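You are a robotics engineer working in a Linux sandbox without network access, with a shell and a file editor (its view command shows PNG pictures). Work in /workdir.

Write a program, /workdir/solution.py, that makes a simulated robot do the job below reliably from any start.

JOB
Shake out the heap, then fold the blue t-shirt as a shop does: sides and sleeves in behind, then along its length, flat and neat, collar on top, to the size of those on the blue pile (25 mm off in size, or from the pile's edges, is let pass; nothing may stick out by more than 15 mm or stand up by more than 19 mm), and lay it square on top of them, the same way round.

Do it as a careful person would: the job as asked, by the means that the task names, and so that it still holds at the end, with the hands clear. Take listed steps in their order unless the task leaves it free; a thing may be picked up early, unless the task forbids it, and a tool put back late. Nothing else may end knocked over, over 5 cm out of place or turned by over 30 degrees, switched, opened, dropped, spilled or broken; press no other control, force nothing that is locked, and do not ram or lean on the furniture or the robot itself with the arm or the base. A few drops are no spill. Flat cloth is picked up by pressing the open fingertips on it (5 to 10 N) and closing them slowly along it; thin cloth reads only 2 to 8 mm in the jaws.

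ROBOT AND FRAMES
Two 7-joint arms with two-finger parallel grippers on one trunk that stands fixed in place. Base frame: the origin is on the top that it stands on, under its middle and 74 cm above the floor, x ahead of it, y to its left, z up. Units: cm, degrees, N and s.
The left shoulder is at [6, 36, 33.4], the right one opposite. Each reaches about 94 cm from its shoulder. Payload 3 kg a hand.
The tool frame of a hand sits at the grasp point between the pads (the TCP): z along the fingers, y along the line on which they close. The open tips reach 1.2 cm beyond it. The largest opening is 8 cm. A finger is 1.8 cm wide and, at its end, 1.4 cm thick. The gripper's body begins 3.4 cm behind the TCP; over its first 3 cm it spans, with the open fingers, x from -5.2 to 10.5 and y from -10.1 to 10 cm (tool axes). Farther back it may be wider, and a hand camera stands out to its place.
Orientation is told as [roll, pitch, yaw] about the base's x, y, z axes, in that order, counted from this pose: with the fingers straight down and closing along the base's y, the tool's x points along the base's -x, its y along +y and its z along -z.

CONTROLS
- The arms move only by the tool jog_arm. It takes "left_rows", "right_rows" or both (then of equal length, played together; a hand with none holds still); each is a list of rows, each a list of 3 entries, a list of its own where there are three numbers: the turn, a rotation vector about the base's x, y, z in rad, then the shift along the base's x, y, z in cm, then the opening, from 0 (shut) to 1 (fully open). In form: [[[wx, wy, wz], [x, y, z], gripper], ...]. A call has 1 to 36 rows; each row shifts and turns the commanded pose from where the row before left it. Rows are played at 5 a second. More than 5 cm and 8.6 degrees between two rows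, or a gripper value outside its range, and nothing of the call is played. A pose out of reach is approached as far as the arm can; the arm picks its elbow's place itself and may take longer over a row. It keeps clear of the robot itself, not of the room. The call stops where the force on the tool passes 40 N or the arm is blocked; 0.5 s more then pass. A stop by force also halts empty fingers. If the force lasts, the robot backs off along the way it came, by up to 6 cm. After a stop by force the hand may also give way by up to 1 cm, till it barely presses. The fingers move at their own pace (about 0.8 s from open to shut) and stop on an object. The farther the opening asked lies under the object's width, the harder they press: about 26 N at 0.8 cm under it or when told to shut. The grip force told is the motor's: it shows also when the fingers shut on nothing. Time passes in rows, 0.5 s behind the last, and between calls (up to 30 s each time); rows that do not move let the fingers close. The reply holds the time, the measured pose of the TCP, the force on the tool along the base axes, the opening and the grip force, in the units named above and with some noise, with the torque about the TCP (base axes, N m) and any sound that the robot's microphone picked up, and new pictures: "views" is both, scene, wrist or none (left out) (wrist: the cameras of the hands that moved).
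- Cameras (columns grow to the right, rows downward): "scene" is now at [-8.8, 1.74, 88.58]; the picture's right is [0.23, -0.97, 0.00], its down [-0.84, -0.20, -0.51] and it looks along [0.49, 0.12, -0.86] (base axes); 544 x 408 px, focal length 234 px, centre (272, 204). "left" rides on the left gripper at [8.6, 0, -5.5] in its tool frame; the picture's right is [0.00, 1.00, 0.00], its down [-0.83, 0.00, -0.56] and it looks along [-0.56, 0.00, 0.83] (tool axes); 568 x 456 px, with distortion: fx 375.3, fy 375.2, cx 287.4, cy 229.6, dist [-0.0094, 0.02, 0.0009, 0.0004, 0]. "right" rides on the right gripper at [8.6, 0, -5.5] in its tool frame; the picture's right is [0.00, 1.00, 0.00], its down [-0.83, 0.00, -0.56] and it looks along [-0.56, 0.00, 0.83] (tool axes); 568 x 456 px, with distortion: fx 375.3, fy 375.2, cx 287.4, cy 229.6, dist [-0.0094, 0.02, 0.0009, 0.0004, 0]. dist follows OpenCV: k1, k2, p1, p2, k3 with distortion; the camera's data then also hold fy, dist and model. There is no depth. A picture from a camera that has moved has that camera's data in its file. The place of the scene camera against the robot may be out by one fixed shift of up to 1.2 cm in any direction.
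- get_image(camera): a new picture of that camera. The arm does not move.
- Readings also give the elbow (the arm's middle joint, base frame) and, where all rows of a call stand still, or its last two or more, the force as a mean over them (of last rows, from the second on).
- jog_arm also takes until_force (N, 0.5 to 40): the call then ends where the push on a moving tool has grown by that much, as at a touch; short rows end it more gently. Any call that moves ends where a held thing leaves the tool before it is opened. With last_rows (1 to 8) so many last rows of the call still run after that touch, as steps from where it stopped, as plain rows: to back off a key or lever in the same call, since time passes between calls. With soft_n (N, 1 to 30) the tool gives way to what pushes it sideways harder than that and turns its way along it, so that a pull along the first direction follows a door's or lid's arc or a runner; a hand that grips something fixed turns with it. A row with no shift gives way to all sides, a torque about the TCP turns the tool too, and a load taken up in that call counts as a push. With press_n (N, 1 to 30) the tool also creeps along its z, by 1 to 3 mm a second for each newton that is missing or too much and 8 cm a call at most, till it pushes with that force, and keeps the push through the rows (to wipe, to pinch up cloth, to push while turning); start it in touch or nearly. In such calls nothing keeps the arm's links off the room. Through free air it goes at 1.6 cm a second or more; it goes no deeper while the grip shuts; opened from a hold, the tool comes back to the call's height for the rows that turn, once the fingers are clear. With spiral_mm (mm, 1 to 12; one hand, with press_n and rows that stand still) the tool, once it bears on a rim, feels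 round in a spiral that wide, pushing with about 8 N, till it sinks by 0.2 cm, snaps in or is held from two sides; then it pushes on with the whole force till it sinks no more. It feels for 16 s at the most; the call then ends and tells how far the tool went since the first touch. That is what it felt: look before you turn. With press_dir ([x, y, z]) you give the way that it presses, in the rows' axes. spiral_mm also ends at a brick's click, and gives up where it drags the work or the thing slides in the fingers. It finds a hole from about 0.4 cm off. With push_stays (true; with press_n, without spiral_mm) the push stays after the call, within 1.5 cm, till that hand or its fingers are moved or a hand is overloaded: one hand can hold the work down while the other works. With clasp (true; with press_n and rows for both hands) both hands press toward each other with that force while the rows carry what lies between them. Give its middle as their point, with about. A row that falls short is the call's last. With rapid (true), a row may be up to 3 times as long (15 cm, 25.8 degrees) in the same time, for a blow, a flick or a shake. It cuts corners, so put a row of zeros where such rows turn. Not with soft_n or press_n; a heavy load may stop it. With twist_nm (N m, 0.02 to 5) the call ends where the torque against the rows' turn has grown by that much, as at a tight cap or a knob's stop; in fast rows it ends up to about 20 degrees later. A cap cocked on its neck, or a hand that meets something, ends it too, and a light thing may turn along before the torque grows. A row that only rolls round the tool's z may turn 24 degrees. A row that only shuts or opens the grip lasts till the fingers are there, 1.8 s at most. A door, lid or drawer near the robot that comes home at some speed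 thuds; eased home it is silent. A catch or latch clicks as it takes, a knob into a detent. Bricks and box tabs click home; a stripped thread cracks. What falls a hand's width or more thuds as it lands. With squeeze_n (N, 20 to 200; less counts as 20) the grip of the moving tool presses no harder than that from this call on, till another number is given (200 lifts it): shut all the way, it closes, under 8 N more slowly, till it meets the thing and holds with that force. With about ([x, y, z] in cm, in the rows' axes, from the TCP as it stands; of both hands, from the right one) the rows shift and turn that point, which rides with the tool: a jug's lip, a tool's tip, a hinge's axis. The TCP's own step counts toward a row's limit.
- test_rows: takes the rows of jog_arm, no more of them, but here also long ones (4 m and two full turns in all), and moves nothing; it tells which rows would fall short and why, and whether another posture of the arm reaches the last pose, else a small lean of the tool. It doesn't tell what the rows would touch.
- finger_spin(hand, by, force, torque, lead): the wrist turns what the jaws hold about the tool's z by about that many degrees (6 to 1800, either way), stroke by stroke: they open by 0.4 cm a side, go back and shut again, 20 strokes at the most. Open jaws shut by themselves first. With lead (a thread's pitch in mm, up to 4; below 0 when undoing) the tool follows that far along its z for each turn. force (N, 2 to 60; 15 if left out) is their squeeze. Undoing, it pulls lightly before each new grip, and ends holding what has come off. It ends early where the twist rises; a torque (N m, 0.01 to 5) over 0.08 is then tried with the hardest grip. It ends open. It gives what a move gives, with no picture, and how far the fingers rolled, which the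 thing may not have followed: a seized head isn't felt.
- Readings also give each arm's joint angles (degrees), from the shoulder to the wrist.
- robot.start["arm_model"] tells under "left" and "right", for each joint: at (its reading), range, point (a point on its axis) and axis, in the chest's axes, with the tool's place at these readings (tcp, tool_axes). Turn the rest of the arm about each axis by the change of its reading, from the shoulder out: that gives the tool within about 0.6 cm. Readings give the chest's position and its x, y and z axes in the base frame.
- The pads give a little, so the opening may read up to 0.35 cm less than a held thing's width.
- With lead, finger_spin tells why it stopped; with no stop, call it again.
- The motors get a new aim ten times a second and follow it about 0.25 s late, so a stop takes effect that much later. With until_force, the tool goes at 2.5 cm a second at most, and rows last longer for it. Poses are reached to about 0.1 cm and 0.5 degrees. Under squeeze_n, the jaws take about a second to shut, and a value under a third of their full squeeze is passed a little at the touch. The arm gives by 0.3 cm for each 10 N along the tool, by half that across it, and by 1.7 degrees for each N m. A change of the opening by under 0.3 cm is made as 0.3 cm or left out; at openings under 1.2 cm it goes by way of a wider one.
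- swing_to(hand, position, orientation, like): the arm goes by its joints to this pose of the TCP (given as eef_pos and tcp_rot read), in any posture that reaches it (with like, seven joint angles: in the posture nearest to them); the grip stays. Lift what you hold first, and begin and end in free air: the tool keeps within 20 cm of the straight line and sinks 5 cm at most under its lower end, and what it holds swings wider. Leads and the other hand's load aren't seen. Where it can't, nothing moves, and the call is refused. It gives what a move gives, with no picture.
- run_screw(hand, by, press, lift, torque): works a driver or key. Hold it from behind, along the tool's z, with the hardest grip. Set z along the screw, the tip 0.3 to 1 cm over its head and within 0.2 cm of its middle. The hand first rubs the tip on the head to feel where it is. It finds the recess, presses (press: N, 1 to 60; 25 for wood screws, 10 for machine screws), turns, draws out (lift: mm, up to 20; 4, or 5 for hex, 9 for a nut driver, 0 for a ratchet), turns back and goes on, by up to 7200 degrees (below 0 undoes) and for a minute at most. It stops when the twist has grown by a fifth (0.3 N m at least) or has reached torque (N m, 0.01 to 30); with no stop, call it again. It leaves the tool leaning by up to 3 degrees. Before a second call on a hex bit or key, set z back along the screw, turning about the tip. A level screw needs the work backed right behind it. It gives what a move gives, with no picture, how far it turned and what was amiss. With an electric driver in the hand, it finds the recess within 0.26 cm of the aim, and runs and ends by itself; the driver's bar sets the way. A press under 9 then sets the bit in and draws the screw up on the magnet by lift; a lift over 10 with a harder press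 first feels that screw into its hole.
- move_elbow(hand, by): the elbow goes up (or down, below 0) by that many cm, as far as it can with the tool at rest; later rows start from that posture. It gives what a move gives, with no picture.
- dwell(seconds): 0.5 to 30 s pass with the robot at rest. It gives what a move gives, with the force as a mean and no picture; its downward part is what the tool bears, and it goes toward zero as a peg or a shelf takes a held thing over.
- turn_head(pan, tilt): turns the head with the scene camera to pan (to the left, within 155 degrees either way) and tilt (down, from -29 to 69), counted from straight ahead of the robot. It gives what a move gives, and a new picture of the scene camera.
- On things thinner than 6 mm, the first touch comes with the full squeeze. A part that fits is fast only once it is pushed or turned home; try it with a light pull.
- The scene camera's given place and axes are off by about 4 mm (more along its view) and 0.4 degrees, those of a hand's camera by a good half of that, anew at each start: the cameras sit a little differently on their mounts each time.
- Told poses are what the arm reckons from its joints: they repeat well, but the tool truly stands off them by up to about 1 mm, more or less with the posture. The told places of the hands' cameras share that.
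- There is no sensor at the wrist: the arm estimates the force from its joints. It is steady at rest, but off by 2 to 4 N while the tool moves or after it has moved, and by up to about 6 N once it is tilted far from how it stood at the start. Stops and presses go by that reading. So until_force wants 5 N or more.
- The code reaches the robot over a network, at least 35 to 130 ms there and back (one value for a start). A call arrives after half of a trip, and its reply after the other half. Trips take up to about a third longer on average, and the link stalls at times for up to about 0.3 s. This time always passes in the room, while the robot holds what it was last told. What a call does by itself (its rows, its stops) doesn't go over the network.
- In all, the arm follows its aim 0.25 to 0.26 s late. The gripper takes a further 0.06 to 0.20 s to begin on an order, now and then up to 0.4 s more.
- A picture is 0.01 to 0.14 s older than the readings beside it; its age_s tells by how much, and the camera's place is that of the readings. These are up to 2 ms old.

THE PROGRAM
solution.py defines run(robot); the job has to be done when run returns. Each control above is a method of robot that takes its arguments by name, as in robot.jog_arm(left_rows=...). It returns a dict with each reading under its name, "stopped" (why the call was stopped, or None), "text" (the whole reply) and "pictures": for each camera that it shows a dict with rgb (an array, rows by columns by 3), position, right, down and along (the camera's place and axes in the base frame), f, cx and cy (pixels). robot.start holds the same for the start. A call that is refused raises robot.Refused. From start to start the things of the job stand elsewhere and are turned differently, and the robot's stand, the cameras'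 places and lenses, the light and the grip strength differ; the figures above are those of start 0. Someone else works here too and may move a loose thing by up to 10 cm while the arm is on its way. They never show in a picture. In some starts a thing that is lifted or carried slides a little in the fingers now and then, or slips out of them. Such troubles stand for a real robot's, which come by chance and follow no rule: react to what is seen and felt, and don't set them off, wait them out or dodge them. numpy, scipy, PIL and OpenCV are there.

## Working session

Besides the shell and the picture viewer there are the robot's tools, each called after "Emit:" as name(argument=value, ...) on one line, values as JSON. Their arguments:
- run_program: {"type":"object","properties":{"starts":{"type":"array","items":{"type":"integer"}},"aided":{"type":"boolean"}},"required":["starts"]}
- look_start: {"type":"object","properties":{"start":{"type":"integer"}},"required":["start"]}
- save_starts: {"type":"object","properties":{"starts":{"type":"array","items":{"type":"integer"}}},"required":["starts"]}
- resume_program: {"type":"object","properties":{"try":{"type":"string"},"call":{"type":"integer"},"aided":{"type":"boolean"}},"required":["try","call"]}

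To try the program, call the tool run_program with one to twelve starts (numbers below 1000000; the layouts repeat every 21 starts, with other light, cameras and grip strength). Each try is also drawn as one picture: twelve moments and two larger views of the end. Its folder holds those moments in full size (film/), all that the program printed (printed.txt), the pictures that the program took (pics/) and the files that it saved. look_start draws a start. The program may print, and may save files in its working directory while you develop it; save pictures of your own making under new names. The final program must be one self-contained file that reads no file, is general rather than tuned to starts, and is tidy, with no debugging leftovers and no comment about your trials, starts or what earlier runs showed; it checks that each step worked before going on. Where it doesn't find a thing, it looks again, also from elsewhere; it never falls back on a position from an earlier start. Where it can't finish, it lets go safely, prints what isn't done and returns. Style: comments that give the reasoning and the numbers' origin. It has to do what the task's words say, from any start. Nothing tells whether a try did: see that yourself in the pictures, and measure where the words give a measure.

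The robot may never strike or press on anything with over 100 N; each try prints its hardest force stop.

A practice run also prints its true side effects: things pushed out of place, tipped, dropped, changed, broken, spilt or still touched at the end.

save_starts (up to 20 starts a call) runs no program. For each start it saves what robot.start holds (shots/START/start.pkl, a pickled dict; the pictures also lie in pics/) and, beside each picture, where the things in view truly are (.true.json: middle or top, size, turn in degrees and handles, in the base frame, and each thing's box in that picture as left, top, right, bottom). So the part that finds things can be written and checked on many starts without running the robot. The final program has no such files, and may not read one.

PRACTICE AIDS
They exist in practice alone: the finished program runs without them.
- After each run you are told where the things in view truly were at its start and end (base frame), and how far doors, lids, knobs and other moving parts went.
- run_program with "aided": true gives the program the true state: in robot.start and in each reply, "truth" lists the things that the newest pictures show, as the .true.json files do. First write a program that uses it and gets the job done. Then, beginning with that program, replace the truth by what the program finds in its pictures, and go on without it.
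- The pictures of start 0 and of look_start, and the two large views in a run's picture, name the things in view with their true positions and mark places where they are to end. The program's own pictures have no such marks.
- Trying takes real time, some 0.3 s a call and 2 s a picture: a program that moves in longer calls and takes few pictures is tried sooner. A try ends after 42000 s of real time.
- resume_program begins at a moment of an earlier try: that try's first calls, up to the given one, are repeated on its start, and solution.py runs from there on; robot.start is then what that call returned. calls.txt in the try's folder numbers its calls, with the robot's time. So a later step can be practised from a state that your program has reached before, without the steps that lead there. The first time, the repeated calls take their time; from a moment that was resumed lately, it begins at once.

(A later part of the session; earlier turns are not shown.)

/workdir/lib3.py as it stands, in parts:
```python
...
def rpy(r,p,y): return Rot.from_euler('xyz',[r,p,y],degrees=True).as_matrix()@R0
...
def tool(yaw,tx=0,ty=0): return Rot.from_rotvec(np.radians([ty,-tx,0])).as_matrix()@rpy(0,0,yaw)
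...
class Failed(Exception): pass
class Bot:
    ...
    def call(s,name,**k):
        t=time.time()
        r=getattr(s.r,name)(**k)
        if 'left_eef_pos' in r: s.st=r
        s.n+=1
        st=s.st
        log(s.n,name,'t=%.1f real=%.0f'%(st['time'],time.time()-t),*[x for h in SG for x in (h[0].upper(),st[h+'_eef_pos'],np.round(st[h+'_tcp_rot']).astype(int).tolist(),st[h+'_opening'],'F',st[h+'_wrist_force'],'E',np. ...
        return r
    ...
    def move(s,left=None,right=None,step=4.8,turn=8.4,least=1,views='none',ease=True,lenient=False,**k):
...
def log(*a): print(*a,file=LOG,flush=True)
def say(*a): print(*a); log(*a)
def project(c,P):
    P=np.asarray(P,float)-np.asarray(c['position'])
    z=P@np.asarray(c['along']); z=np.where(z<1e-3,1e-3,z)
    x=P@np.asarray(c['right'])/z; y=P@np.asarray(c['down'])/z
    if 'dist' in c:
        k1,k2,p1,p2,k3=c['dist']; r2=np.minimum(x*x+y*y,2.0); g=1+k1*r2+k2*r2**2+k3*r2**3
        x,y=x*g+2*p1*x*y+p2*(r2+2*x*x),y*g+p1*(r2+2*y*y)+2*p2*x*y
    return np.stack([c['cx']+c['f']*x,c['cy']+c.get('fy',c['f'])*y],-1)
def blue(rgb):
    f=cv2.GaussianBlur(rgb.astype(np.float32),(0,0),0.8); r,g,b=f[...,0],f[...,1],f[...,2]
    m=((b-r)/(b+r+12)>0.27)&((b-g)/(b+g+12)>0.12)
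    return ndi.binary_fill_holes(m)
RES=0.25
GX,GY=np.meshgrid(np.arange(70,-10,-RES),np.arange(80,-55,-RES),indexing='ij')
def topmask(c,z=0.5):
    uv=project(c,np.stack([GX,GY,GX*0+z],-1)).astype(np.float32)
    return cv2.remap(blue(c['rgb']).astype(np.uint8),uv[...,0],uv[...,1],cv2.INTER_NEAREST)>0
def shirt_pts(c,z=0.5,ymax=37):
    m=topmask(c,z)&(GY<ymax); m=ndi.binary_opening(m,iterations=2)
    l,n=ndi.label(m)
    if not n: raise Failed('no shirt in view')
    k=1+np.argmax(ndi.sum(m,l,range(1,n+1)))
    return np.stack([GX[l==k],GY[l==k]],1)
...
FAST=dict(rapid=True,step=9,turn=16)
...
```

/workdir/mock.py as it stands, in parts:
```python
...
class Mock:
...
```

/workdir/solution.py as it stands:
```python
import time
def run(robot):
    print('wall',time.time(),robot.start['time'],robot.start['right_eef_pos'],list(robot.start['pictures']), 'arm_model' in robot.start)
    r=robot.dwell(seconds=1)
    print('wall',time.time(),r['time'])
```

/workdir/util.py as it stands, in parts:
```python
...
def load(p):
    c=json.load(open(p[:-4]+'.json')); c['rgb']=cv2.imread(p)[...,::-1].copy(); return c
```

View /tmp/m.png

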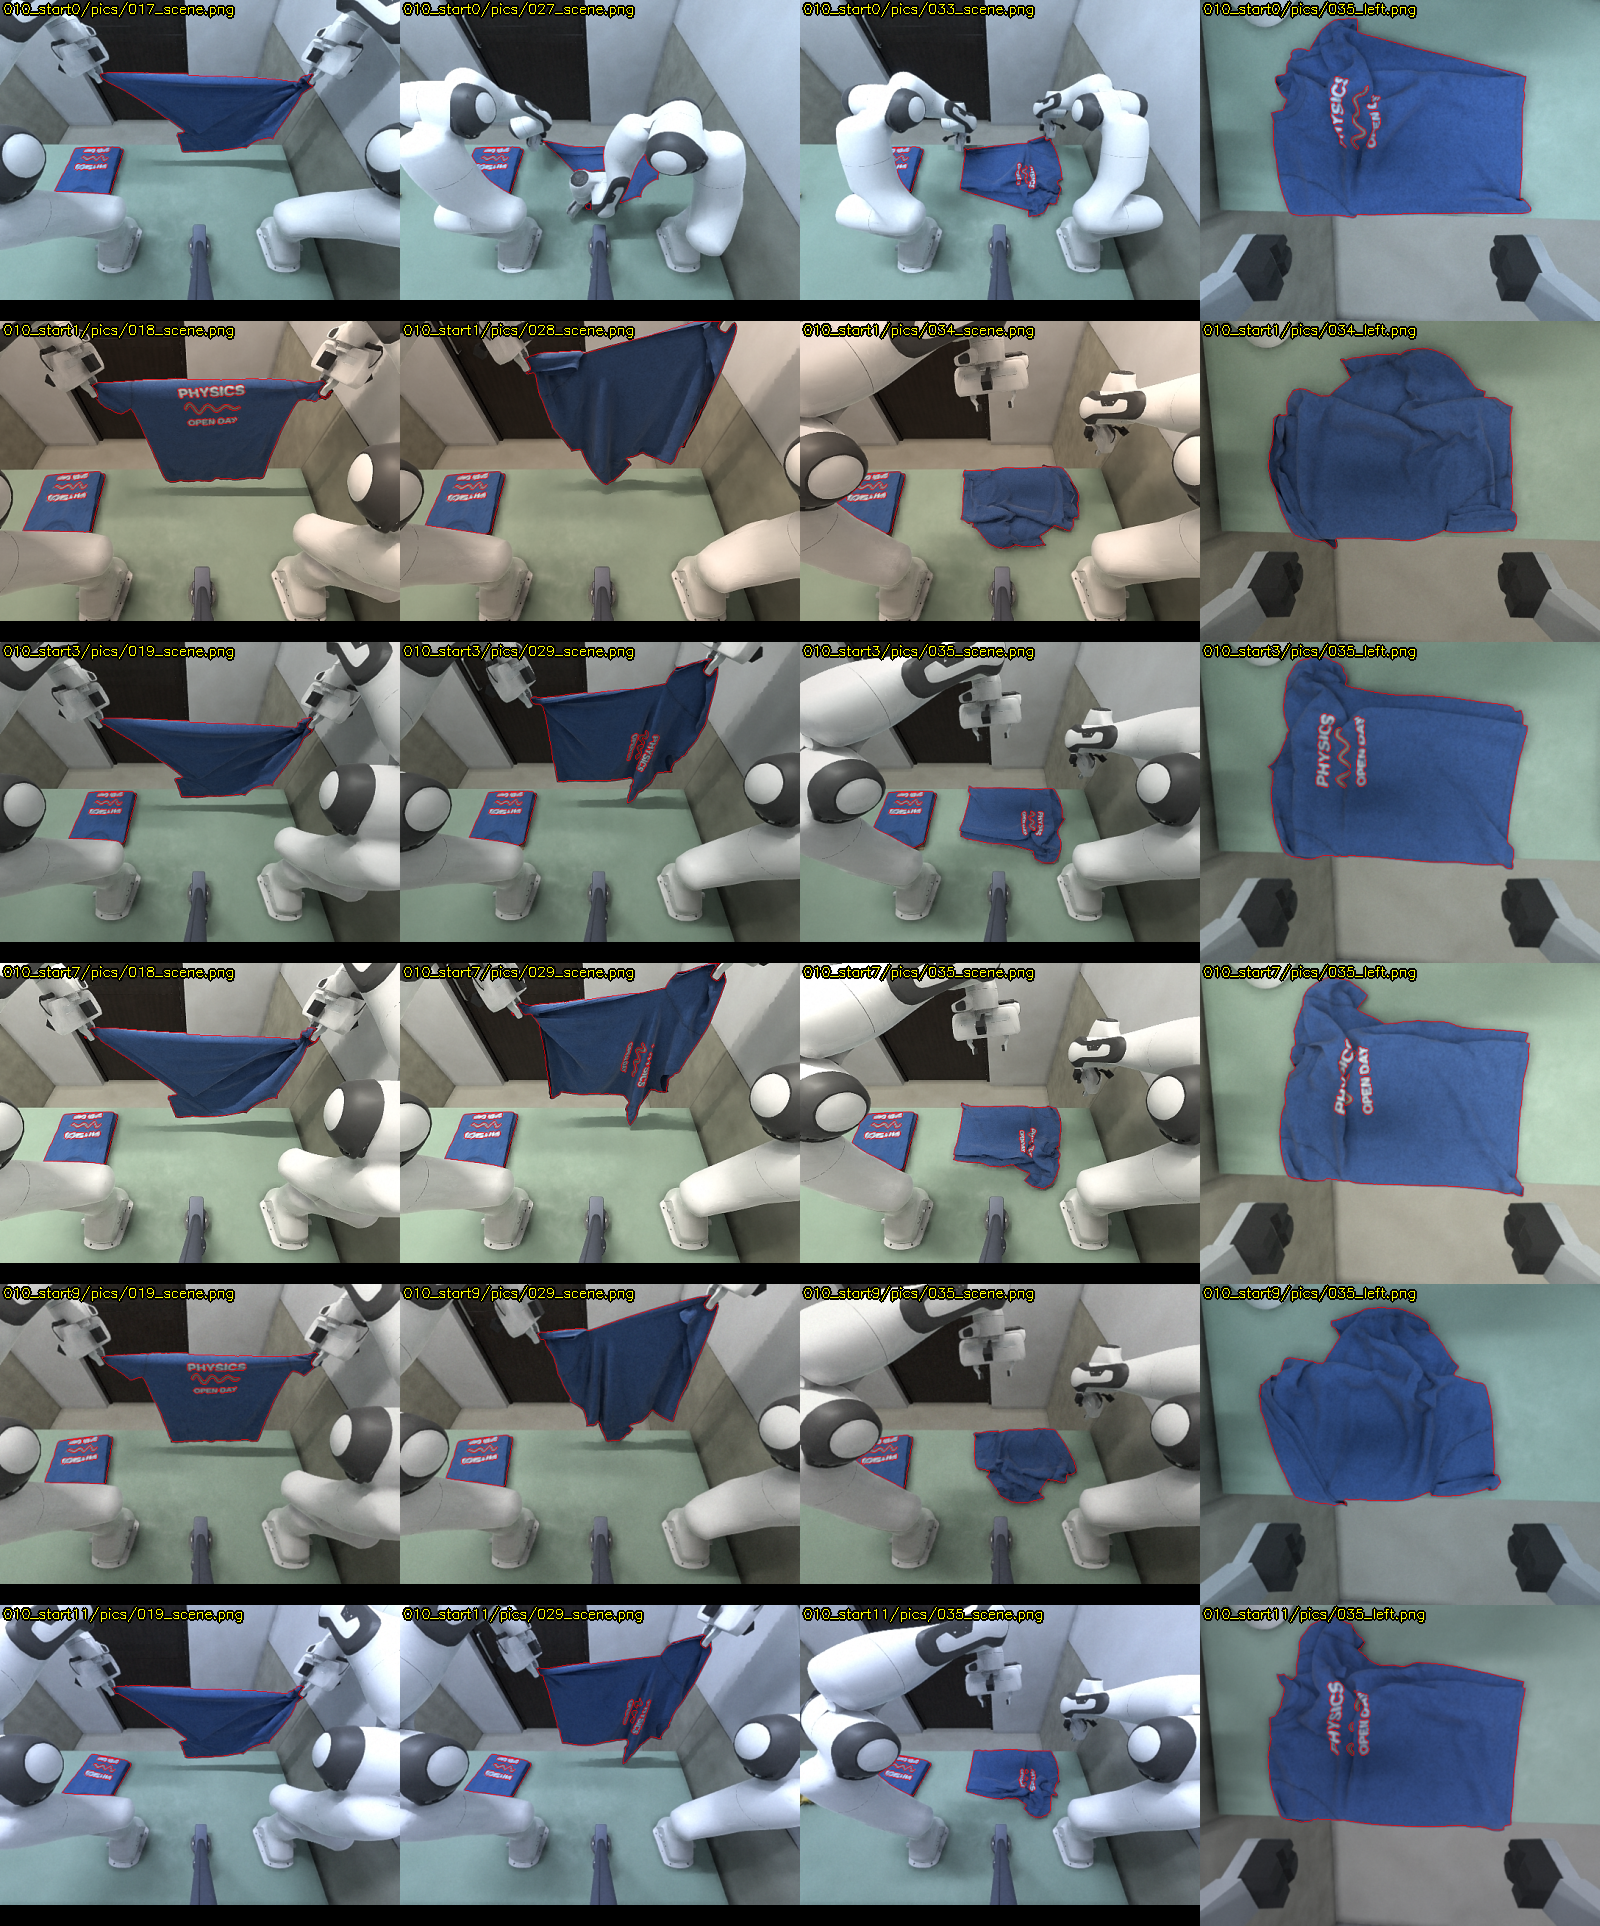

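```bash
cd /workdir && python3 - <<'EOF'
s=open('lib3.py').read()
a=s.index('def blue(rgb):'); b=s.index('RES=0.25')
s=s[:a]+'''def blue(rgb):
    f=np.log(cv2.GaussianBlur(rgb.astype(np.float32),(0,0),0.8)+8)
    s=f[...,2]-0.5*(f[...,0]+f[...,1])
    return s>np.median(s[s<np.percentile(s,5)+0.35])+0.3
def filled(m): return ndi.binary_fill_holes(ndi.binary_closing(m,iterations=2)|m)
def sample(c,m,P):
    uv=project(c,P).astype(np.float32)
    return cv2.remap(m.astype(np.float32),uv[...,0],uv[...,1],cv2.INTER_LINEAR)>0.5
def unit(a): return np.array([np.cos(np.radians(a)),np.sin(np.radians(a))])
def heading(d): return np.degrees(np.arctan2(d[1],d[0]))
'''+s[b:]
a=s.index('GX,GY=np'); b=s.index('def shirt_pts')
s=s[:a]+'''GX,GY=np.meshgrid(np.arange(70,-10,-RES),np.arange(100,-55,-RES),indexing='ij')
def topmask(c,z=0.5): return sample(c,filled(blue(c['rgb'])),np.stack([GX,GY,GX*0+z],-1))
def blobs(m):
    l,n=ndi.label(ndi.binary_opening(m,iterations=2))
    out=[np.stack([GX[l==k],GY[l==k]],1) for k in range(1,n+1)]
    return sorted([P for P in out if len(P)*RES**2>30],key=len,reverse=True)
'''+s[b:]
open('lib4.py','w').write(s)
EOF
cat > pile.py <<'EOF'
PILE_TOP=4.7
class Rect:
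    def __init__(s,c,a,length=35.2,width=27.5):
        s.c,s.a,s.length,s.width=np.array(c,float),a,length,width; s.u,s.v=unit(a),unit(a+90)
    def at(s,along,across): return s.c+s.u*along+s.v*across
    def __repr__(s): return 'Rect(%.1f %.1f a=%.1f %.1fx%.1f)'%(*s.c,s.a,s.length,s.width)
def rect_of(P):
    a=(cv2.minAreaRect(P.astype(np.float32))[2]+45)%90-45
    U,V=P@unit(a),P@unit(a+90)
    return Rect(unit(a)*(U.min()+U.max())/2+unit(a+90)*(V.min()+V.max())/2,a,np.ptp(U),np.ptp(V))
def things(b):
    say('    ',[(t['name'][:5],t['centre'],t['yaw']) for t in b.st.get('truth') or [] if 'own_corners' not in t])
def look_pile(b,near,z=PILE_TOP):
    b.move(left=([near[0]+9,near[1],45],rpy(0,34,0),1),views='wrist',**FAST)
    c=b.st['pictures']['left']
    found=[r for r,P in ((rect_of(P),P) for P in blobs(topmask(c,z))) if len(P)*RES**2>0.8*r.length*r.width and 22<r.width<r.length<42]
    if not found: raise Failed('no pile')
    r=min(found,key=lambda r:np.linalg.norm(r.c-near)); say('pile',r); things(b)
    return r
def push(b,now,goal):
    side=1 if (goal.c-now.c)@now.v<0 else -1
    turn=goal.a-now.a; mid=Rect(now.c,now.a+turn/2)
    across=(goal.c-now.c)@mid.v; along=np.clip((goal.c-now.c)@mid.u,-0.45*abs(across),0.45*abs(across))
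    turn=np.clip(turn,-2.5*abs(across),2.5*abs(across))
    spot=np.clip(1+(132*np.radians(turn)+side*14*along)/across,-9,11)
    lean=20 if side>0 else 45
    def hand(t,gap,z):
        m=Rect(now.c,now.a+turn*t/2); r=Rect(m.at(along*t,across*t),now.a+turn*t)
        return ([*r.at(spot,side*(15.3+gap)),z],tool(-90+r.a,*(-side*lean*r.v)),1)
    say('push side %d along %.1f across %.1f turn %.1f spot %.1f'%(side,along,across,turn,spot))
    b.move(left=hand(0,2.5,16),ease=False,**FAST)
    b.move(left=hand(0,2.5,1.7),ease=False,step=3)
    b.move(left=[hand(0,0,1.7)]+[hand(t,0,1.7) for t in (0.25,0.5,0.75,1)],step=1.5,ease=False,views='scene')
    b.move(left=[hand(1,2.5,2.0),hand(1,4,16)],ease=False)
def bring(b,now,goal,tol,z=PILE_TOP):
    for _ in range(3):
        if abs((goal.c-now.c)@now.v)<tol: break
        push(b,now,goal); now=look_pile(b,goal.c,z)
    return now
EOF
cat > dry8.py <<'EOF'
def run(robot):
    b=Bot(robot)
    b.call('turn_head',pan=0,tilt=55)
    try:
        b.move(left=([48,12,42],rpy(0,34,0),1),right=([47,-33,36],tool(45),1),views='wrist')
        P=shirt_pts(b.st['pictures']['left'],1.0,ymax=30); x=P[:,0].mean()-1; y=P[:,1].max()+3
        b.move(left=[([x,y,25],tool(-90),1),([x,y,2],tool(-90),1),([x-2,y-24,2],tool(-90),1),([x-2,y-20,25],tool(-90),1)])
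        home=look_pile(b,(35,55)); home=look_pile(b,home.c)
        now=bring(b,home,Rect((38.5,42),min(home.a/2,0)),2.0)
        say('OUT',now)
        now=bring(b,now,home,0.7)
        say('BACK',now.c-home.c,now.a-home.a)
    except Failed as e: say('FAILED',e)
EOF
cat lib4.py pile.py dry8.py > solution.py
cat > /tmp/d8.py <<'EOF'
import sys; sys.path.insert(0,'/workdir')
import os; os.chdir('/tmp')
from mock import Mock
src=open('/workdir/lib4.py').read()+open('/workdir/pile.py').read()
exec(src)
for home in (Rect((32.3,62.8),-12),Rect((36,66),14),Rect((35,49),10)):
    b=Bot(Mock(quiet=True)); b.move(left=([home.c[0]+9,home.c[1],45],rpy(0,34,0),1),right=([47,-33,36],tool(45),1))
    g=Rect((38.5,42),min(home.a/2,0))
    push(b,home,g); b.move(left=([47,42,45],rpy(0,34,0),1),**FAST); push(b,g,home); b.move(left=([home.c[0]+9,home.c[1],45],rpy(0,34,0),1),**FAST)
EOF
python3 /tmp/d8.py; grep -E "posture|q left" /tmp/log.txt | head -50
```

```text
push side 1 along 8.8 across -19.6 turn 6.0 spot -6.0
push side -1 along -8.8 across 19.6 turn -6.0 spot 6.6
   q left [-5, -2, -24, 103, -17, 110, -30]
   q left [-27, 23, -39, 118, 21, 65, -180]
   q left [-33, 41, -30, 116, 32, 53, -188]
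   q left [-14, 22, -23, 149, 45, 33, -175]
   q left [-9, -3, -39, 148, 13, 51, -153]
   q left [-9, -3, 3, 103, -4, 114, -7]
   q left [11, 5, 22, 143, -45, 66, -30]
   q left [13, 30, 17, 137, -61, 59, -12]
   q left [-2, 19, -2, 158, -104, 44, -3]
   posture left 3 -> 3.14 of 4  [  -2   19   -2  158 -104   44   -3] [  -2   19   -2  158 -104   44   -3]
   posture left 1 -> 1.14 of 2  [  0   6   1 165 -92  44 -13] [  0   6   1 165 -92  44 -13]
   posture left 0 -> 0.20 of 1  [  1  -7   2 169 -82  45 -25] [  1  -7   2 169 -82  45 -25]Traceback (most recent call last):
  File "/tmp/d8.py", line 9, in <module>
    push(b,home,g); b.move(left=([47,42,45],rpy(0,34,0),1),**FAST); push(b,g,home); b.move(left=([home.c[0]+9,home.c[1],45],rpy(0,34,0),1),**FAST)
                                                                    ~~~~^^^^^^^^^^
  File "<string>", line 245, in push
  File "<string>", line 130, in move
Failed: no room for the arm
```

```bash
cd /workdir && sed -i 's/lean=20 if side>0 else 45/lean=20 if side>0 else 38/; s/b.move(left=\[hand(1,2.5,2.0),hand(1,4,16)\],ease=False)/b.move(left=[hand(1,2.5,2.0),hand(1,4,4)],ease=False); b.move(left=hand(1,5,18),**FAST)/' pile.py && sed -i 's/Rect((35,49),10))/Rect((35,49),10),Rect((32,60),14),Rect((32,60),0))/' /tmp/d8.py && python3 /tmp/d8.py; grep -E "posture|q left" /tmp/log.txt | awk '{printf "%s |", $0} NR%4==0 {print ""}' | head -50; python3 -c "
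import pickle;print(pickle.load(open('/workdir/shots/0/start.pkl','rb'))['arm_model']['left']['range'])"
```

```text
push side 1 along 8.8 across -19.6 turn 6.0 spot -6.0
push side -1 along -8.8 across 19.6 turn -6.0 spot 6.6
   q left [-5, -2, -24, 103, -17, 110, -30] |   q left [-27, 23, -39, 118, 21, 65, -180] |   q left [-33, 41, -30, 116, 32, 53, -188] |   q left [-14, 22, -23, 149, 45, 33, -175] |
   q left [-15, 21, -28, 145, 38, 39, -173] |   q left [-9, -5, -39, 146, 11, 54, -151] |   q left [-9, -3, 3, 103, -4, 114, -7] |   q left [10, 2, 21, 146, -42, 59, -34] |
   q left [11, 27, 16, 140, -61, 51, -15] |   q left [-5, 18, -4, 158, -106, 35, -6] |   q left [-1, 11, -1, 163, -96, 37, -10] |   posture left 0 -> 0.20 of 2  [ -1  11  -1 163 -96  37 -10] [ -1  11  -1 163 -96  37 -10] |
[[-164.0, 164.0], [-99.0, 99.0], [-164.0, 164.0], [6.0, 174.0], [-164.0, 164.0], [-33.0, 179.0], [-209.0, 119.0]]Traceback (most recent call last):
  File "/tmp/d8.py", line 9, in <module>
    push(b,home,g); b.move(left=([47,42,45],rpy(0,34,0),1),**FAST); push(b,g,home); b.move(left=([home.c[0]+9,home.c[1],45],rpy(0,34,0),1),**FAST)
                                                                    ~~~~^^^^^^^^^^
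  File "<string>", line 245, in push
  File "<string>", line 130, in move
Failed: no room for the arm
```

```bash
cd /workdir && python3 - <<'EOF'
s=open('pile.py').read()
s=s.replace("b.move(left=[hand(1,2.5,2.0),hand(1,4,4)],ease=False); b.move(left=hand(1,5,18),**FAST)","b.move(left=[hand(1,3,2.0),(hand(1,5,16)[0]+np.array([10,0,0]),tool(-90,-15),1)],ease=False)")
open('pile.py','w').write(s)
EOF
python3 /tmp/d8.py; grep -E "posture|q left" /tmp/log.txt | awk '{printf "%s |", $0} NR%4==0 {print ""}' | head -50
```

```text
push side 1 along 8.8 across -19.6 turn 6.0 spot -6.0
push side -1 along -8.8 across 19.6 turn -6.0 spot 6.6
push side 1 along -0.4 across -24.1 turn -14.0 spot 2.6
push side -1 along 0.4 across 24.1 turn 14.0 spot 2.1
push side 1 along 2.9 across -7.3 turn -10.0 spot -1.4
push side -1 along -2.9 across 7.3 turn 10.0 spot 9.7
push side 1 along 4.3 across -18.7 turn -14.0 spot -0.5
push side -1 along -4.3 across 18.7 turn 14.0 spot 5.9
push side 1 along 6.5 across -18.0 turn 0.0 spot -4.1
push side -1 along -6.5 across 18.0 turn 0.0 spot 6.1
   q left [-5, -2, -24, 103, -17, 110, -30] |   q left [-27, 23, -39, 118, 21, 65, -180] |   q left [-33, 41, -30, 116, 32, 53, -188] |   q left [-14, 22, -23, 149, 45, 33, -175] |
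   q left [10, 11, -43, 135, -1, 50, -123] |   q left [25, -4, -30, 103, -5, 114, -5] |   q left [44, 2, -13, 146, -41, 58, -35] |   q left [43, 26, -14, 141, -47, 41, -23] |
   q left [33, 23, -39, 157, -105, 23, -1] |   q left [29, -1, -36, 146, -4, 50, -95] |   q left [12, -3, -40, 103, -18, 110, -29] |   q left [-7, 7, -24, 92, -15, 110, -34] |
   q left [-36, 25, -29, 112, 27, 65, -157] |   q left [-41, 42, -23, 110, 37, 53, -164] |   q left [-20, 24, -12, 141, 42, 33, -161] |   q left [0, 19, -29, 122, 2, 55, -120] |
   q left [19, -4, -24, 103, -5, 114, -6] |   q left [38, -1, -6, 149, -37, 60, -31] |   q left [38, 24, -8, 144, -46, 43, -18] |   q left [18, 27, -31, 147, -65, 27, -24] |
   q left [-2, 11, -10, 130, -2, 54, -101] |   q left [-8, 7, -23, 92, -15, 110, -34] |   q left [2, -7, -15, 107, -9, 113, -14] |   q left [21, -7, -77, 148, 9, 48, -143] |
   posture left 5 -> 5.20 of 5 wound [  21   -7  -77  148    9   48 -143] [ -56   -2    0  147   18   50 -149] |   q left [-57, 22, 3, 145, 27, 30, -159] |   q left [-48, 21, 10, 148, 28, 26, -155] |   q left [-28, 11, -3, 130, -9, 52, -114] |
   q left [-15, -3, 9, 103, -4, 114, -7] |   q left [2, 10, 25, 136, -42, 63, -33] |   q left [5, 32, 19, 131, -58, 56, -17] |   q left [-3, 28, 13, 137, -60, 50, -17] |
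   q left [-25, 20, 31, 120, -10, 58, -77] |   q left [-35, -7, 20, 107, -7, 112, -17] |   q left [-3, -5, -22, 106, -17, 110, -26] |   q left [-11, 17, -56, 131, 30, 60, -164] |
   posture left 5 -> 5.20 of 5 wound [ -11   17  -56  131   30   60 -164] [ -66   10   -1  132   15   55 -153] |   q left [-67, 29, 1, 130, 19, 38, -158] |   q left [-52, 22, 14, 147, 24, 26, -151] |   q left [-32, 12, 2, 128, -10, 53, -113] |
   q left [-19, -3, 13, 103, -3, 114, -7] |   q left [-1, 5, 30, 142, -40, 62, -32] |   q left [2, 30, 24, 136, -60, 55, -13] |   q left [-15, 23, 8, 147, -73, 43, -15] |
   q left [-32, 11, 25, 132, -8, 54, -91] |   q left [-43, -5, 15, 106, -14, 109, -29] |   q left [-3, -5, -22, 106, -17, 110, -26] |   q left [-15, 19, -51, 128, 25, 62, -173] |
   posture left 5 -> 5.20 of 5 wound [ -15   19  -51  128   25   62 -173] [ -64   12   -1  129   10   58 -162] |   q left [-64, 31, 0, 127, 13, 41, -165] |   q left [-54, 20, 14, 152, 26, 24, -156] |   q left [-35, 8, 3, 134, -11, 51, -114] |
   q left [-23, -4, 17, 103, -3, 114, -8] |   q left [-5, 5, 34, 142, -41, 62, -32] |   q left [-1, 30, 27, 136, -61, 57, -12] |   q left [-17, 19, 11, 154, -89, 41, -10] |
   q left [-28, 3, 23, 141, -3, 51, -92] |   q left [-42, -5, 15, 106, -15, 109, -29] |
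```

```bash
cd /workdir && cat lib4.py pile.py dry8.py > solution.py
```

```text
(no output)
```

Emit:
run_program(starts=[0,1,2,3,4,5,6,7,8,9,10,11], aided=true)

```text
start 0: the program ran to its end; ended at 35 s after 15 calls; force stops 0; side effects: none; picture: runs/013_start0/film.png
truly, at the start (base frame, cm): blue t-shirt middle [43.8, 10.8, 4.4], its own corners (two of the hem, then the upper outer ends) [[42.9, 20.2, 0.4], [45.6, 9.8, 0.2], [31.2, 18.9, 1.2], [49.7, 17.7, 0.1]], the middle of its top edge [40.6, -0.1, 0.5], 12% lying open
truly, at the end (base frame, cm): blue t-shirt middle [41.9, -9.3, 4.1], its own corners (two of the hem, then the upper outer ends) [[41.7, 0.6, 0.5], [43.8, -10.0, 0.2], [29.7, -0.1, 1.3], [48.5, -2.4, 0.1]], the middle of its top edge [37.2, -19.2, 0.3], 12% lying open; folded blue t-shirt middle [35.1, 60.7, 3.7], turned 93.0 degrees; folded blue t-shirt middle [34.7, 60.1, 1.7], turned 91.0 degrees
pile Rect(35.1 59.8 a=0.6 35.0x27.5)
     [('folde', [35.1, 60.3, 3.7], 92.0), ('folde', [34.5, 59.8, 1.7], 89.0)]
pile Rect(35.2 60.0 a=1.7 35.1x27.4)
     [('folde', [35.1, 60.3, 3.7], 92.0), ('folde', [34.5, 59.8, 1.7], 89.0)]
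push side 1 along 3.0 across -18.0 turn -1.7 spot -1.1
pile Rect(39.0 42.1 a=2.6 35.0x27.6)
     [('folde', [39.0, 42.6, 3.7], 93.0), ('folde', [38.6, 42.0, 1.7], 90.0)]
OUT Rect(39.0 42.1 a=2.6 35.0x27.6)
push side -1 along -3.1 across 18.0 turn -0.9 spot 3.3
pile Rect(35.1 60.2 a=2.4 35.1x27.6)
     [('folde', [35.1, 60.7, 3.7], 93.0), ('folde', [34.7, 60.1, 1.7], 91.0)]
BACK [-0.1697945   0.19399085] 0.6502397060394287

start 1: the program ran to its end; ended at 44 s after 20 calls; force stops 0; side effects: none; picture: runs/013_start1/film.png
truly, at the start (base frame, cm): blue t-shirt middle [39.2, 9.2, 4.4], its own corners (two of the hem, then the upper outer ends) [[40.1, -0.2, 0.4], [37.4, 10.2, 0.2], [51.8, 1.1, 1.2], [33.3, 2.3, 0.1]], the middle of its top edge [42.4, 20.1, 0.5], 12% lying open
truly, at the end (base frame, cm): blue t-shirt middle [37.3, -9.5, 4.1], its own corners (two of the hem, then the upper outer ends) [[38.1, -18.7, 0.2], [35.5, -8.4, 0.2], [53.0, -13.5, 0.9], [31.1, -16.1, 0.1]], the middle of its top edge [41.0, 2.6, 0.5], 13% lying open; folded blue t-shirt middle [34.8, 62.5, 3.7], turned 96.0 degrees; folded blue t-shirt middle [34.5, 61.5, 1.7], turned 94.0 degrees
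pile Rect(35.0 62.0 a=4.5 35.1x27.5)
     [('folde', [34.9, 62.1, 3.7], 95.0), ('folde', [34.5, 61.2, 1.7], 93.0)]
pile Rect(35.1 62.1 a=5.0 35.1x27.4)
     [('folde', [34.9, 62.1, 3.7], 95.0), ('folde', [34.5, 61.2, 1.7], 93.0)]
push side 1 along 2.5 across -20.2 turn -5.0 spot -0.2
pile Rect(38.9 42.3 a=1.9 34.9x27.4)
     [('folde', [38.8, 42.4, 3.7], 93.0), ('folde', [38.4, 41.9, 1.7], 90.0)]
OUT Rect(38.9 42.3 a=1.9 34.9x27.4)
push side -1 along -2.6 across 20.0 turn 3.1 spot 3.2
pile Rect(34.7 63.0 a=6.7 35.1x27.4)
     [('folde', [34.6, 62.9, 3.7], 97.0), ('folde', [34.4, 61.8, 1.7], 94.0)]
push side 1 along 0.3 across -0.9 turn -1.7 spot 1.4
pile Rect(35.1 62.6 a=6.5 35.0x27.4)
     [('folde', [34.8, 62.5, 3.7], 96.0), ('folde', [34.5, 61.5, 1.7], 94.0)]
BACK [0.03126651 0.51545775] 1.4893293380737305

start 2: the program ran to its end; ended at 45 s after 21 calls; force stops 0; side effects: none; picture: runs/013_start2/film.png
truly, at the start (base frame, cm): blue t-shirt middle [43.8, 10.8, 4.4], its own corners (two of the hem, then the upper outer ends) [[42.9, 20.2, 0.4], [45.6, 9.8, 0.2], [31.2, 18.9, 1.2], [49.7, 17.7, 0.1]], the middle of its top edge [40.6, -0.1, 0.5], 12% lying open
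truly, at the end (base frame, cm): blue t-shirt middle [42.0, -8.3, 4.1], its own corners (two of the hem, then the upper outer ends) [[41.5, 1.6, 0.5], [43.9, -9.0, 0.2], [29.7, 0.9, 1.3], [48.6, -1.2, 0.1]], the middle of its top edge [37.4, -18.2, 0.3], 12% lying open; folded blue t-shirt middle [34.6, 57.7, 3.7], turned 94.0 degrees; folded blue t-shirt middle [34.3, 57.1, 1.7], turned 92.0 degrees
pile Rect(34.4 57.1 a=2.7 35.3x27.6)
     [('folde', [34.3, 57.1, 3.7], 93.0), ('folde', [34.0, 56.5, 1.7], 91.0)]
pile Rect(34.4 57.1 a=2.9 35.1x27.5)
     [('folde', [34.3, 57.1, 3.7], 93.0), ('folde', [34.0, 56.5, 1.7], 91.0)]
push side 1 along 3.7 across -15.2 turn -2.9 spot -2.0
pile Rect(38.8 42.5 a=2.2 35.0x27.4)
     [('folde', [38.7, 42.5, 3.7], 93.0), ('folde', [38.3, 41.9, 1.7], 90.0)]
OUT Rect(38.8 42.5 a=2.2 35.0x27.4)
push side -1 along -3.7 across 14.7 turn 0.6 spot 4.7
pile Rect(34.7 57.8 a=4.1 35.1x27.6)
     [('folde', [34.7, 58.0, 3.7], 95.0), ('folde', [34.3, 57.1, 1.7], 92.0)]
push side 1 along -0.3 across -0.7 turn -1.2 spot 11.0
pile Rect(34.7 57.8 a=3.9 35.1x27.5)
     [('folde', [34.6, 57.7, 3.7], 94.0), ('folde', [34.3, 57.1, 1.7], 92.0)]
BACK [0.33696642 0.71073198] 1.0255041122436523

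start 3: the program ran to its end; ended at 37 s after 16 calls; force stops 0; side effects: none; picture: runs/013_start3/film.png
truly, at the start (base frame, cm): blue t-shirt middle [43.8, 10.8, 4.4], its own corners (two of the hem, then the upper outer ends) [[42.9, 20.2, 0.4], [45.6, 9.8, 0.2], [31.2, 18.9, 1.2], [49.7, 17.7, 0.1]], the middle of its top edge [40.6, -0.1, 0.5], 12% lying open
truly, at the end (base frame, cm): blue t-shirt middle [42.1, -8.7, 4.2], its own corners (two of the hem, then the upper outer ends) [[42.7, 1.7, 0.2], [44.0, -9.5, 0.2], [29.6, 0.3, 1.3], [48.6, -1.6, 0.1]], the middle of its top edge [37.6, -18.7, 0.3], 12% lying open; folded blue t-shirt middle [36.2, 52.2, 3.7], turned 93.0 degrees; folded blue t-shirt middle [35.9, 51.6, 1.7], turned 90.0 degrees
pile Rect(35.1 51.5 a=1.5 35.4x27.7)
     [('folde', [35.3, 51.8, 3.7], 92.0), ('folde', [34.7, 51.3, 1.7], 89.0)]
pile Rect(35.4 51.5 a=1.5 35.4x27.6)
     [('folde', [35.3, 51.8, 3.7], 92.0), ('folde', [34.7, 51.3, 1.7], 89.0)]
push side 1 along 3.0 across -9.6 turn -1.5 spot -3.0
pile Rect(38.4 42.1 a=1.9 35.4x27.7)
     [('folde', [38.7, 42.5, 3.7], 92.0), ('folde', [38.3, 41.9, 1.7], 90.0)]
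OUT Rect(38.4 42.1 a=1.9 35.4x27.7)
push side -1 along -2.7 across 9.5 turn -0.4 spot 4.9
pile Rect(36.2 52.1 a=2.9 35.3x27.7)
     [('folde', [36.2, 52.2, 3.7], 93.0), ('folde', [35.9, 51.6, 1.7], 90.0)]
BACK [0.8448183  0.53723656] 1.3725638389587402

start 4: the program ran to its end; ended at 36 s after 16 calls; force stops 0; side effects: none; picture: runs/013_start4/film.png
truly, at the start (base frame, cm): blue t-shirt middle [43.8, 10.8, 4.4], its own corners (two of the hem, then the upper outer ends) [[42.9, 20.2, 0.4], [45.6, 9.8, 0.2], [31.2, 18.9, 1.2], [49.7, 17.7, 0.1]], the middle of its top edge [40.6, -0.1, 0.5], 12% lying open
truly, at the end (base frame, cm): blue t-shirt middle [42.0, -8.8, 4.1], its own corners (two of the hem, then the upper outer ends) [[41.7, 1.2, 0.5], [43.9, -9.5, 0.2], [29.5, 0.1, 1.3], [48.5, -1.7, 0.1]], the middle of its top edge [37.5, -18.8, 0.3], 12% lying open; folded blue t-shirt middle [33.6, 57.0, 3.7], turned 87.0 degrees; folded blue t-shirt middle [33.1, 57.0, 1.7], turned 85.0 degrees
pile Rect(33.4 56.4 a=-5.4 34.8x27.2)
     [('folde', [33.0, 56.6, 3.7], 84.0), ('folde', [32.5, 56.8, 1.7], 82.0)]
pile Rect(33.1 56.3 a=-5.7 34.8x27.3)
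     [('folde', [33.0, 56.6, 3.7], 84.0), ('folde', [32.5, 56.8, 1.7], 82.0)]
push side 1 along 6.2 across -13.9 turn 2.9 spot -5.8
pile Rect(38.8 42.2 a=0.0 34.5x27.0)
     [('folde', [38.6, 42.5, 3.7], 90.0), ('folde', [38.1, 42.2, 1.7], 87.0)]
OUT Rect(38.8 42.2 a=0.0 34.5x27.0)
push side -1 along -6.2 across 13.8 turn -5.7 spot 6.3
pile Rect(34.0 56.8 a=-2.3 34.6x27.2)
     [('folde', [33.6, 57.0, 3.7], 87.0), ('folde', [33.1, 57.0, 1.7], 85.0)]
BACK [0.93664957 0.52229867] 3.4426422119140625

start 5: the program ran to its end; ended at 53 s after 26 calls; force stops 0; side effects: none; picture: runs/013_start5/film.png
truly, at the start (base frame, cm): blue t-shirt middle [43.8, 10.8, 4.4], its own corners (two of the hem, then the upper outer ends) [[42.9, 20.2, 0.4], [45.6, 9.8, 0.2], [31.2, 18.9, 1.2], [49.7, 17.7, 0.1]], the middle of its top edge [40.6, -0.1, 0.5], 12% lying open
truly, at the end (base frame, cm): blue t-shirt middle [42.1, -8.2, 4.1], its own corners (two of the hem, then the upper outer ends) [[41.7, 1.7, 0.5], [44.0, -8.9, 0.2], [29.7, 0.8, 1.3], [48.6, -1.1, 0.1]], the middle of its top edge [37.7, -18.1, 0.3], 12% lying open; folded blue t-shirt middle [33.4, 59.5, 3.7], turned 87.0 degrees; folded blue t-shirt middle [33.0, 59.5, 1.7], turned 86.0 degrees
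pile Rect(33.5 59.0 a=-4.5 35.2x27.6)
     [('folde', [32.9, 58.9, 3.7], 86.0), ('folde', [32.4, 59.1, 1.7], 83.0)]
pile Rect(33.4 59.1 a=-4.4 35.1x27.6)
     [('folde', [32.9, 58.9, 3.7], 86.0), ('folde', [32.4, 59.1, 1.7], 83.0)]
push side 1 along 6.0 across -16.8 turn 2.2 spot -4.3
pile Rect(38.8 42.7 a=0.5 35.0x27.3)
     [('folde', [38.3, 42.6, 3.7], 91.0), ('folde', [37.8, 42.3, 1.7], 88.0)]
OUT Rect(38.8 42.7 a=0.5 35.0x27.3)
push side -1 along -5.9 across 16.2 turn -4.9 spot 5.4
pile Rect(34.0 60.0 a=-1.1 35.3x27.6)
     [('folde', [33.6, 59.8, 3.7], 89.0), ('folde', [33.1, 59.7, 1.7], 86.0)]
push side 1 along -0.4 across -1.0 turn -2.5 spot 11.0
pile Rect(34.0 59.8 a=-2.0 35.0x27.6)
     [('folde', [33.4, 59.6, 3.7], 88.0), ('folde', [33.0, 59.6, 1.7], 86.0)]
push side 1 along -0.3 across -0.8 turn -1.9 spot 11.0
pile Rect(34.0 59.7 a=-2.1 35.1x27.7)
     [('folde', [33.4, 59.5, 3.7], 87.0), ('folde', [33.0, 59.5, 1.7], 86.0)]
BACK [0.55528852 0.63689606] 2.2776107788085938

start 6: the program ran to its end; ended at 35 s after 15 calls; force stops 0; side effects: none; picture: runs/013_start6/film.png
truly, at the start (base frame, cm): blue t-shirt middle [39.2, 9.2, 4.4], its own corners (two of the hem, then the upper outer ends) [[40.1, -0.2, 0.4], [37.4, 10.2, 0.2], [51.8, 1.1, 1.2], [33.3, 2.3, 0.1]], the middle of its top edge [42.4, 20.1, 0.5], 12% lying open
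truly, at the end (base frame, cm): blue t-shirt middle [37.4, -9.8, 4.1], its own corners (two of the hem, then the upper outer ends) [[38.4, -18.8, 0.3], [35.5, -8.5, 0.2], [53.5, -12.9, 0.8], [31.3, -16.3, 0.1]], the middle of its top edge [41.3, 0.5, 0.5], 12% lying open; folded blue t-shirt middle [33.9, 60.2, 3.7], turned 98.0 degrees; folded blue t-shirt middle [33.6, 59.0, 1.7], turned 95.0 degrees
pile Rect(33.6 59.5 a=7.4 35.3x27.7)
     [('folde', [33.2, 59.8, 3.7], 98.0), ('folde', [32.9, 58.6, 1.7], 95.0)]
pile Rect(33.6 59.4 a=7.2 35.3x27.6)
     [('folde', [33.2, 59.8, 3.7], 98.0), ('folde', [32.9, 58.6, 1.7], 95.0)]
push side 1 along 3.8 across -17.6 turn -7.2 spot -1.1
pile Rect(38.5 41.7 a=1.8 35.1x27.5)
     [('folde', [38.5, 42.4, 3.7], 92.0), ('folde', [37.9, 41.9, 1.7], 89.0)]
OUT Rect(38.5 41.7 a=1.8 35.1x27.5)
push side -1 along -3.5 across 18.0 turn 5.4 spot 4.4
pile Rect(34.0 59.8 a=7.5 35.4x27.8)
     [('folde', [33.9, 60.2, 3.7], 98.0), ('folde', [33.6, 59.0, 1.7], 95.0)]
BACK [0.36846888 0.40487171] 0.29662418365478516

start 7: the program ran to its end; ended at 36 s after 16 calls; force stops 0; side effects: none; picture: runs/013_start7/film.png
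truly, at the start (base frame, cm): blue t-shirt middle [43.8, 10.8, 4.4], its own corners (two of the hem, then the upper outer ends) [[42.9, 20.2, 0.4], [45.6, 9.8, 0.2], [31.2, 18.9, 1.2], [49.7, 17.7, 0.1]], the middle of its top edge [40.6, -0.1, 0.5], 12% lying open
truly, at the end (base frame, cm): blue t-shirt middle [41.9, -9.2, 4.1], its own corners (two of the hem, then the upper outer ends) [[41.7, 0.9, 0.5], [43.8, -9.8, 0.2], [29.5, -0.2, 1.3], [48.5, -2.0, 0.1]], the middle of its top edge [37.4, -19.1, 0.3], 12% lying open; folded blue t-shirt middle [34.1, 57.7, 3.7], turned 96.0 degrees; folded blue t-shirt middle [33.8, 56.7, 1.7], turned 94.0 degrees
pile Rect(33.9 57.1 a=3.2 35.6x27.8)
     [('folde', [33.6, 57.3, 3.7], 94.0), ('folde', [33.2, 56.6, 1.7], 91.0)]
pile Rect(33.9 57.0 a=3.3 35.6x27.7)
     [('folde', [33.6, 57.3, 3.7], 94.0), ('folde', [33.2, 56.6, 1.7], 91.0)]
push side 1 along 4.1 across -15.1 turn -3.3 spot -2.3
pile Rect(39.0 42.1 a=2.2 35.5x27.8)
     [('folde', [38.7, 42.6, 3.7], 93.0), ('folde', [38.3, 42.0, 1.7], 90.0)]
OUT Rect(39.0 42.1 a=2.2 35.5x27.8)
push side -1 along -4.3 across 15.1 turn 1.0 spot 5.2
pile Rect(34.4 57.4 a=6.2 35.6x27.8)
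     [('folde', [34.1, 57.7, 3.7], 96.0), ('folde', [33.8, 56.7, 1.7], 94.0)]
BACK [0.4872458  0.43855338] 2.9451487064361572

start 8: the program ran to its end; ended at 60 s after 26 calls; force stops 0; side effects: none; picture: runs/013_start8/film.png
truly, at the start (base frame, cm): blue t-shirt middle [43.8, 10.8, 4.4], its own corners (two of the hem, then the upper outer ends) [[42.9, 20.2, 0.4], [45.6, 9.8, 0.2], [31.2, 18.9, 1.2], [49.7, 17.7, 0.1]], the middle of its top edge [40.6, -0.1, 0.5], 12% lying open
truly, at the end (base frame, cm): blue t-shirt middle [41.9, -8.0, 4.1], its own corners (two of the hem, then the upper outer ends) [[42.5, 2.4, 0.2], [43.8, -8.6, 0.2], [29.8, 1.7, 1.3], [48.7, -1.3, 0.1]], the middle of its top edge [37.0, -17.5, 0.3], 12% lying open; folded blue t-shirt middle [31.7, 60.0, 3.7], turned 106.0 degrees; folded blue t-shirt middle [31.7, 59.6, 1.7], turned 104.0 degrees
pile Rect(32.3 59.8 a=14.2 35.3x27.6)
     [('folde', [31.9, 59.4, 3.7], 105.0), ('folde', [31.8, 58.7, 1.7], 102.0)]
pile Rect(32.3 59.7 a=14.5 35.2x27.5)
     [('folde', [31.9, 59.4, 3.7], 105.0), ('folde', [31.8, 58.7, 1.7], 102.0)]
push side 1 along 4.0 across -18.4 turn -14.5 spot -0.2
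pile Rect(38.3 42.7 a=1.7 35.3x27.4)
     [('folde', [38.0, 42.5, 3.7], 92.0), ('folde', [37.5, 42.0, 1.7], 89.0)]
OUT Rect(38.3 42.7 a=1.7 35.3x27.4)
push side -1 along -3.6 across 17.7 turn 12.7 spot 5.5
pile Rect(32.0 60.6 a=15.9 35.2x27.5)
     [('folde', [31.7, 60.3, 3.7], 107.0), ('folde', [31.6, 59.9, 1.7], 104.0)]
push side 1 along 0.0 across -1.0 turn -1.5 spot 4.3
pile Rect(32.1 60.4 a=15.9 35.2x27.5)
     [('folde', [31.7, 60.1, 3.7], 106.0), ('folde', [31.7, 59.6, 1.7], 104.0)]
push side 1 along -0.0 across -0.7 turn -1.5 spot 6.0
pile Rect(32.1 60.4 a=15.9 35.2x27.6)
     [('folde', [31.7, 60.0, 3.7], 106.0), ('folde', [31.7, 59.6, 1.7], 104.0)]
BACK [-0.20059322  0.68339602] 1.4929676055908203

start 9: the program ran to its end; ended at 48 s after 21 calls; force stops 0; side effects: none; picture: runs/013_start9/film.png
truly, at the start (base frame, cm): blue t-shirt middle [39.2, 9.2, 4.4], its own corners (two of the hem, then the upper outer ends) [[40.1, -0.2, 0.4], [37.4, 10.2, 0.2], [51.8, 1.1, 1.2], [33.3, 2.3, 0.1]], the middle of its top edge [42.4, 20.1, 0.5], 12% lying open
truly, at the end (base frame, cm): blue t-shirt middle [37.4, -9.5, 4.1], its own corners (two of the hem, then the upper outer ends) [[38.2, -18.8, 0.3], [35.5, -8.5, 0.2], [53.0, -13.7, 0.9], [31.2, -16.3, 0.1]], the middle of its top edge [41.1, 2.3, 0.4], 13% lying open; folded blue t-shirt middle [32.6, 62.2, 3.7], turned 100.0 degrees; folded blue t-shirt middle [32.5, 61.3, 1.7], turned 99.0 degrees
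pile Rect(32.0 61.8 a=8.9 35.5x27.8)
     [('folde', [32.0, 61.4, 3.7], 100.0), ('folde', [31.8, 60.1, 1.7], 97.0)]
pile Rect(32.5 61.6 a=9.5 35.3x27.7)
     [('folde', [32.0, 61.4, 3.7], 100.0), ('folde', [31.8, 60.1, 1.7], 97.0)]
push side 1 along 4.3 across -20.1 turn -9.5 spot -0.9
pile Rect(38.3 42.3 a=1.6 35.1x27.6)
     [('folde', [38.2, 42.5, 3.7], 92.0), ('folde', [37.6, 42.0, 1.7], 89.0)]
OUT Rect(38.3 42.3 a=1.6 35.1x27.6)
push side -1 along -3.8 across 19.8 turn 7.8 spot 4.6
pile Rect(32.9 62.7 a=11.0 35.3x27.6)
     [('folde', [32.7, 62.5, 3.7], 101.0), ('folde', [32.5, 61.4, 1.7], 99.0)]
push side 1 along -0.4 across -1.0 turn -1.5 spot 10.9
pile Rect(32.8 62.3 a=10.7 35.2x27.6)
     [('folde', [32.6, 62.2, 3.7], 100.0), ('folde', [32.5, 61.3, 1.7], 99.0)]
BACK [0.23319629 0.67231403] 1.2508010864257812

start 10: the program ran to its end; ended at 45 s after 21 calls; force stops 0; side effects: none; picture: runs/013_start10/film.png
truly, at the start (base frame, cm): blue t-shirt middle [43.8, 10.8, 4.4], its own corners (two of the hem, then the upper outer ends) [[42.9, 20.2, 0.4], [45.6, 9.8, 0.2], [31.2, 18.9, 1.2], [49.7, 17.7, 0.1]], the middle of its top edge [40.6, -0.1, 0.5], 12% lying open
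truly, at the end (base frame, cm): blue t-shirt middle [42.2, -8.5, 4.1], its own corners (two of the hem, then the upper outer ends) [[41.8, 1.6, 0.3], [44.2, -9.1, 0.2], [29.6, 0.2, 1.3], [48.6, -1.0, 0.1]], the middle of its top edge [38.0, -18.6, 0.4], 12% lying open; folded blue t-shirt middle [36.6, 48.7, 3.7], turned 91.0 degrees; folded blue t-shirt middle [36.1, 48.4, 1.7], turned 89.0 degrees
pile Rect(35.1 48.8 a=-0.5 35.3x27.4)
     [('folde', [35.2, 48.2, 3.7], 89.0), ('folde', [34.7, 48.0, 1.7], 87.0)]
pile Rect(35.2 48.3 a=-0.6 35.1x27.8)
     [('folde', [35.2, 48.2, 3.7], 89.0), ('folde', [34.7, 48.0, 1.7], 87.0)]
push side 1 along 2.8 across -6.2 turn 0.3 spot -5.4
pile Rect(37.9 42.4 a=1.3 35.1x27.7)
     [('folde', [38.5, 42.5, 3.7], 92.0), ('folde', [38.0, 41.9, 1.7], 90.0)]
OUT Rect(37.9 42.4 a=1.3 35.1x27.7)
push side -1 along -2.7 across 5.9 turn -1.8 spot 6.6
pile Rect(36.4 49.3 a=1.7 35.3x27.6)
     [('folde', [36.7, 49.0, 3.7], 92.0), ('folde', [36.2, 48.5, 1.7], 89.0)]
push side 1 along -0.5 across -1.0 turn -2.3 spot 11.0
pile Rect(36.1 48.5 a=0.0 35.2x27.5)
     [('folde', [36.6, 48.7, 3.7], 91.0), ('folde', [36.1, 48.4, 1.7], 89.0)]
BACK [0.91214153 0.22771038] 0.5906600952148438

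start 11: the program ran to its end; ended at 38 s after 15 calls; force stops 0; side effects: none; picture: runs/013_start11/film.png
truly, at the start (base frame, cm): blue t-shirt middle [43.8, 10.8, 4.4], its own corners (two of the hem, then the upper outer ends) [[42.9, 20.2, 0.4], [45.6, 9.8, 0.2], [31.2, 18.9, 1.2], [49.7, 17.7, 0.1]], the middle of its top edge [40.6, -0.1, 0.5], 12% lying open
truly, at the end (base frame, cm): blue t-shirt middle [42.0, -8.9, 4.1], its own corners (two of the hem, then the upper outer ends) [[42.9, 1.6, 0.5], [44.0, -9.6, 0.2], [29.2, -0.3, 1.3], [48.4, -1.5, 0.1]], the middle of its top edge [37.7, -19.0, 0.3], 12% lying open; folded blue t-shirt middle [32.9, 63.1, 3.7], turned 81.0 degrees; folded blue t-shirt middle [32.5, 62.9, 1.7], turned 79.0 degrees
pile Rect(32.5 62.5 a=-12.2 35.3x27.7)
     [('folde', [32.3, 62.8, 3.7], 78.0)]
pile Rect(32.3 62.5 a=-12.2 35.4x27.7)
     [('folde', [32.3, 62.8, 3.7], 78.0), ('folde', [31.9, 62.3, 1.7], 76.0)]
push side 1 along 8.7 across -19.3 turn 6.1 spot -6.0
pile Rect(38.0 42.2 a=-4.4 35.3x27.8)
     [('folde', [38.0, 42.5, 3.7], 86.0), ('folde', [37.5, 42.6, 1.7], 83.0)]
OUT Rect(38.0 42.2 a=-4.4 35.3x27.8)
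push side -1 along -8.6 across 19.2 turn -7.8 spot 6.3
pile Rect(32.9 62.9 a=-9.3 35.4x27.6)
     [('folde', [32.9, 63.1, 3.7], 81.0), ('folde', [32.5, 62.9, 1.7], 79.0)]
BACK [0.51087814 0.36122781] 2.9071578979492188
```

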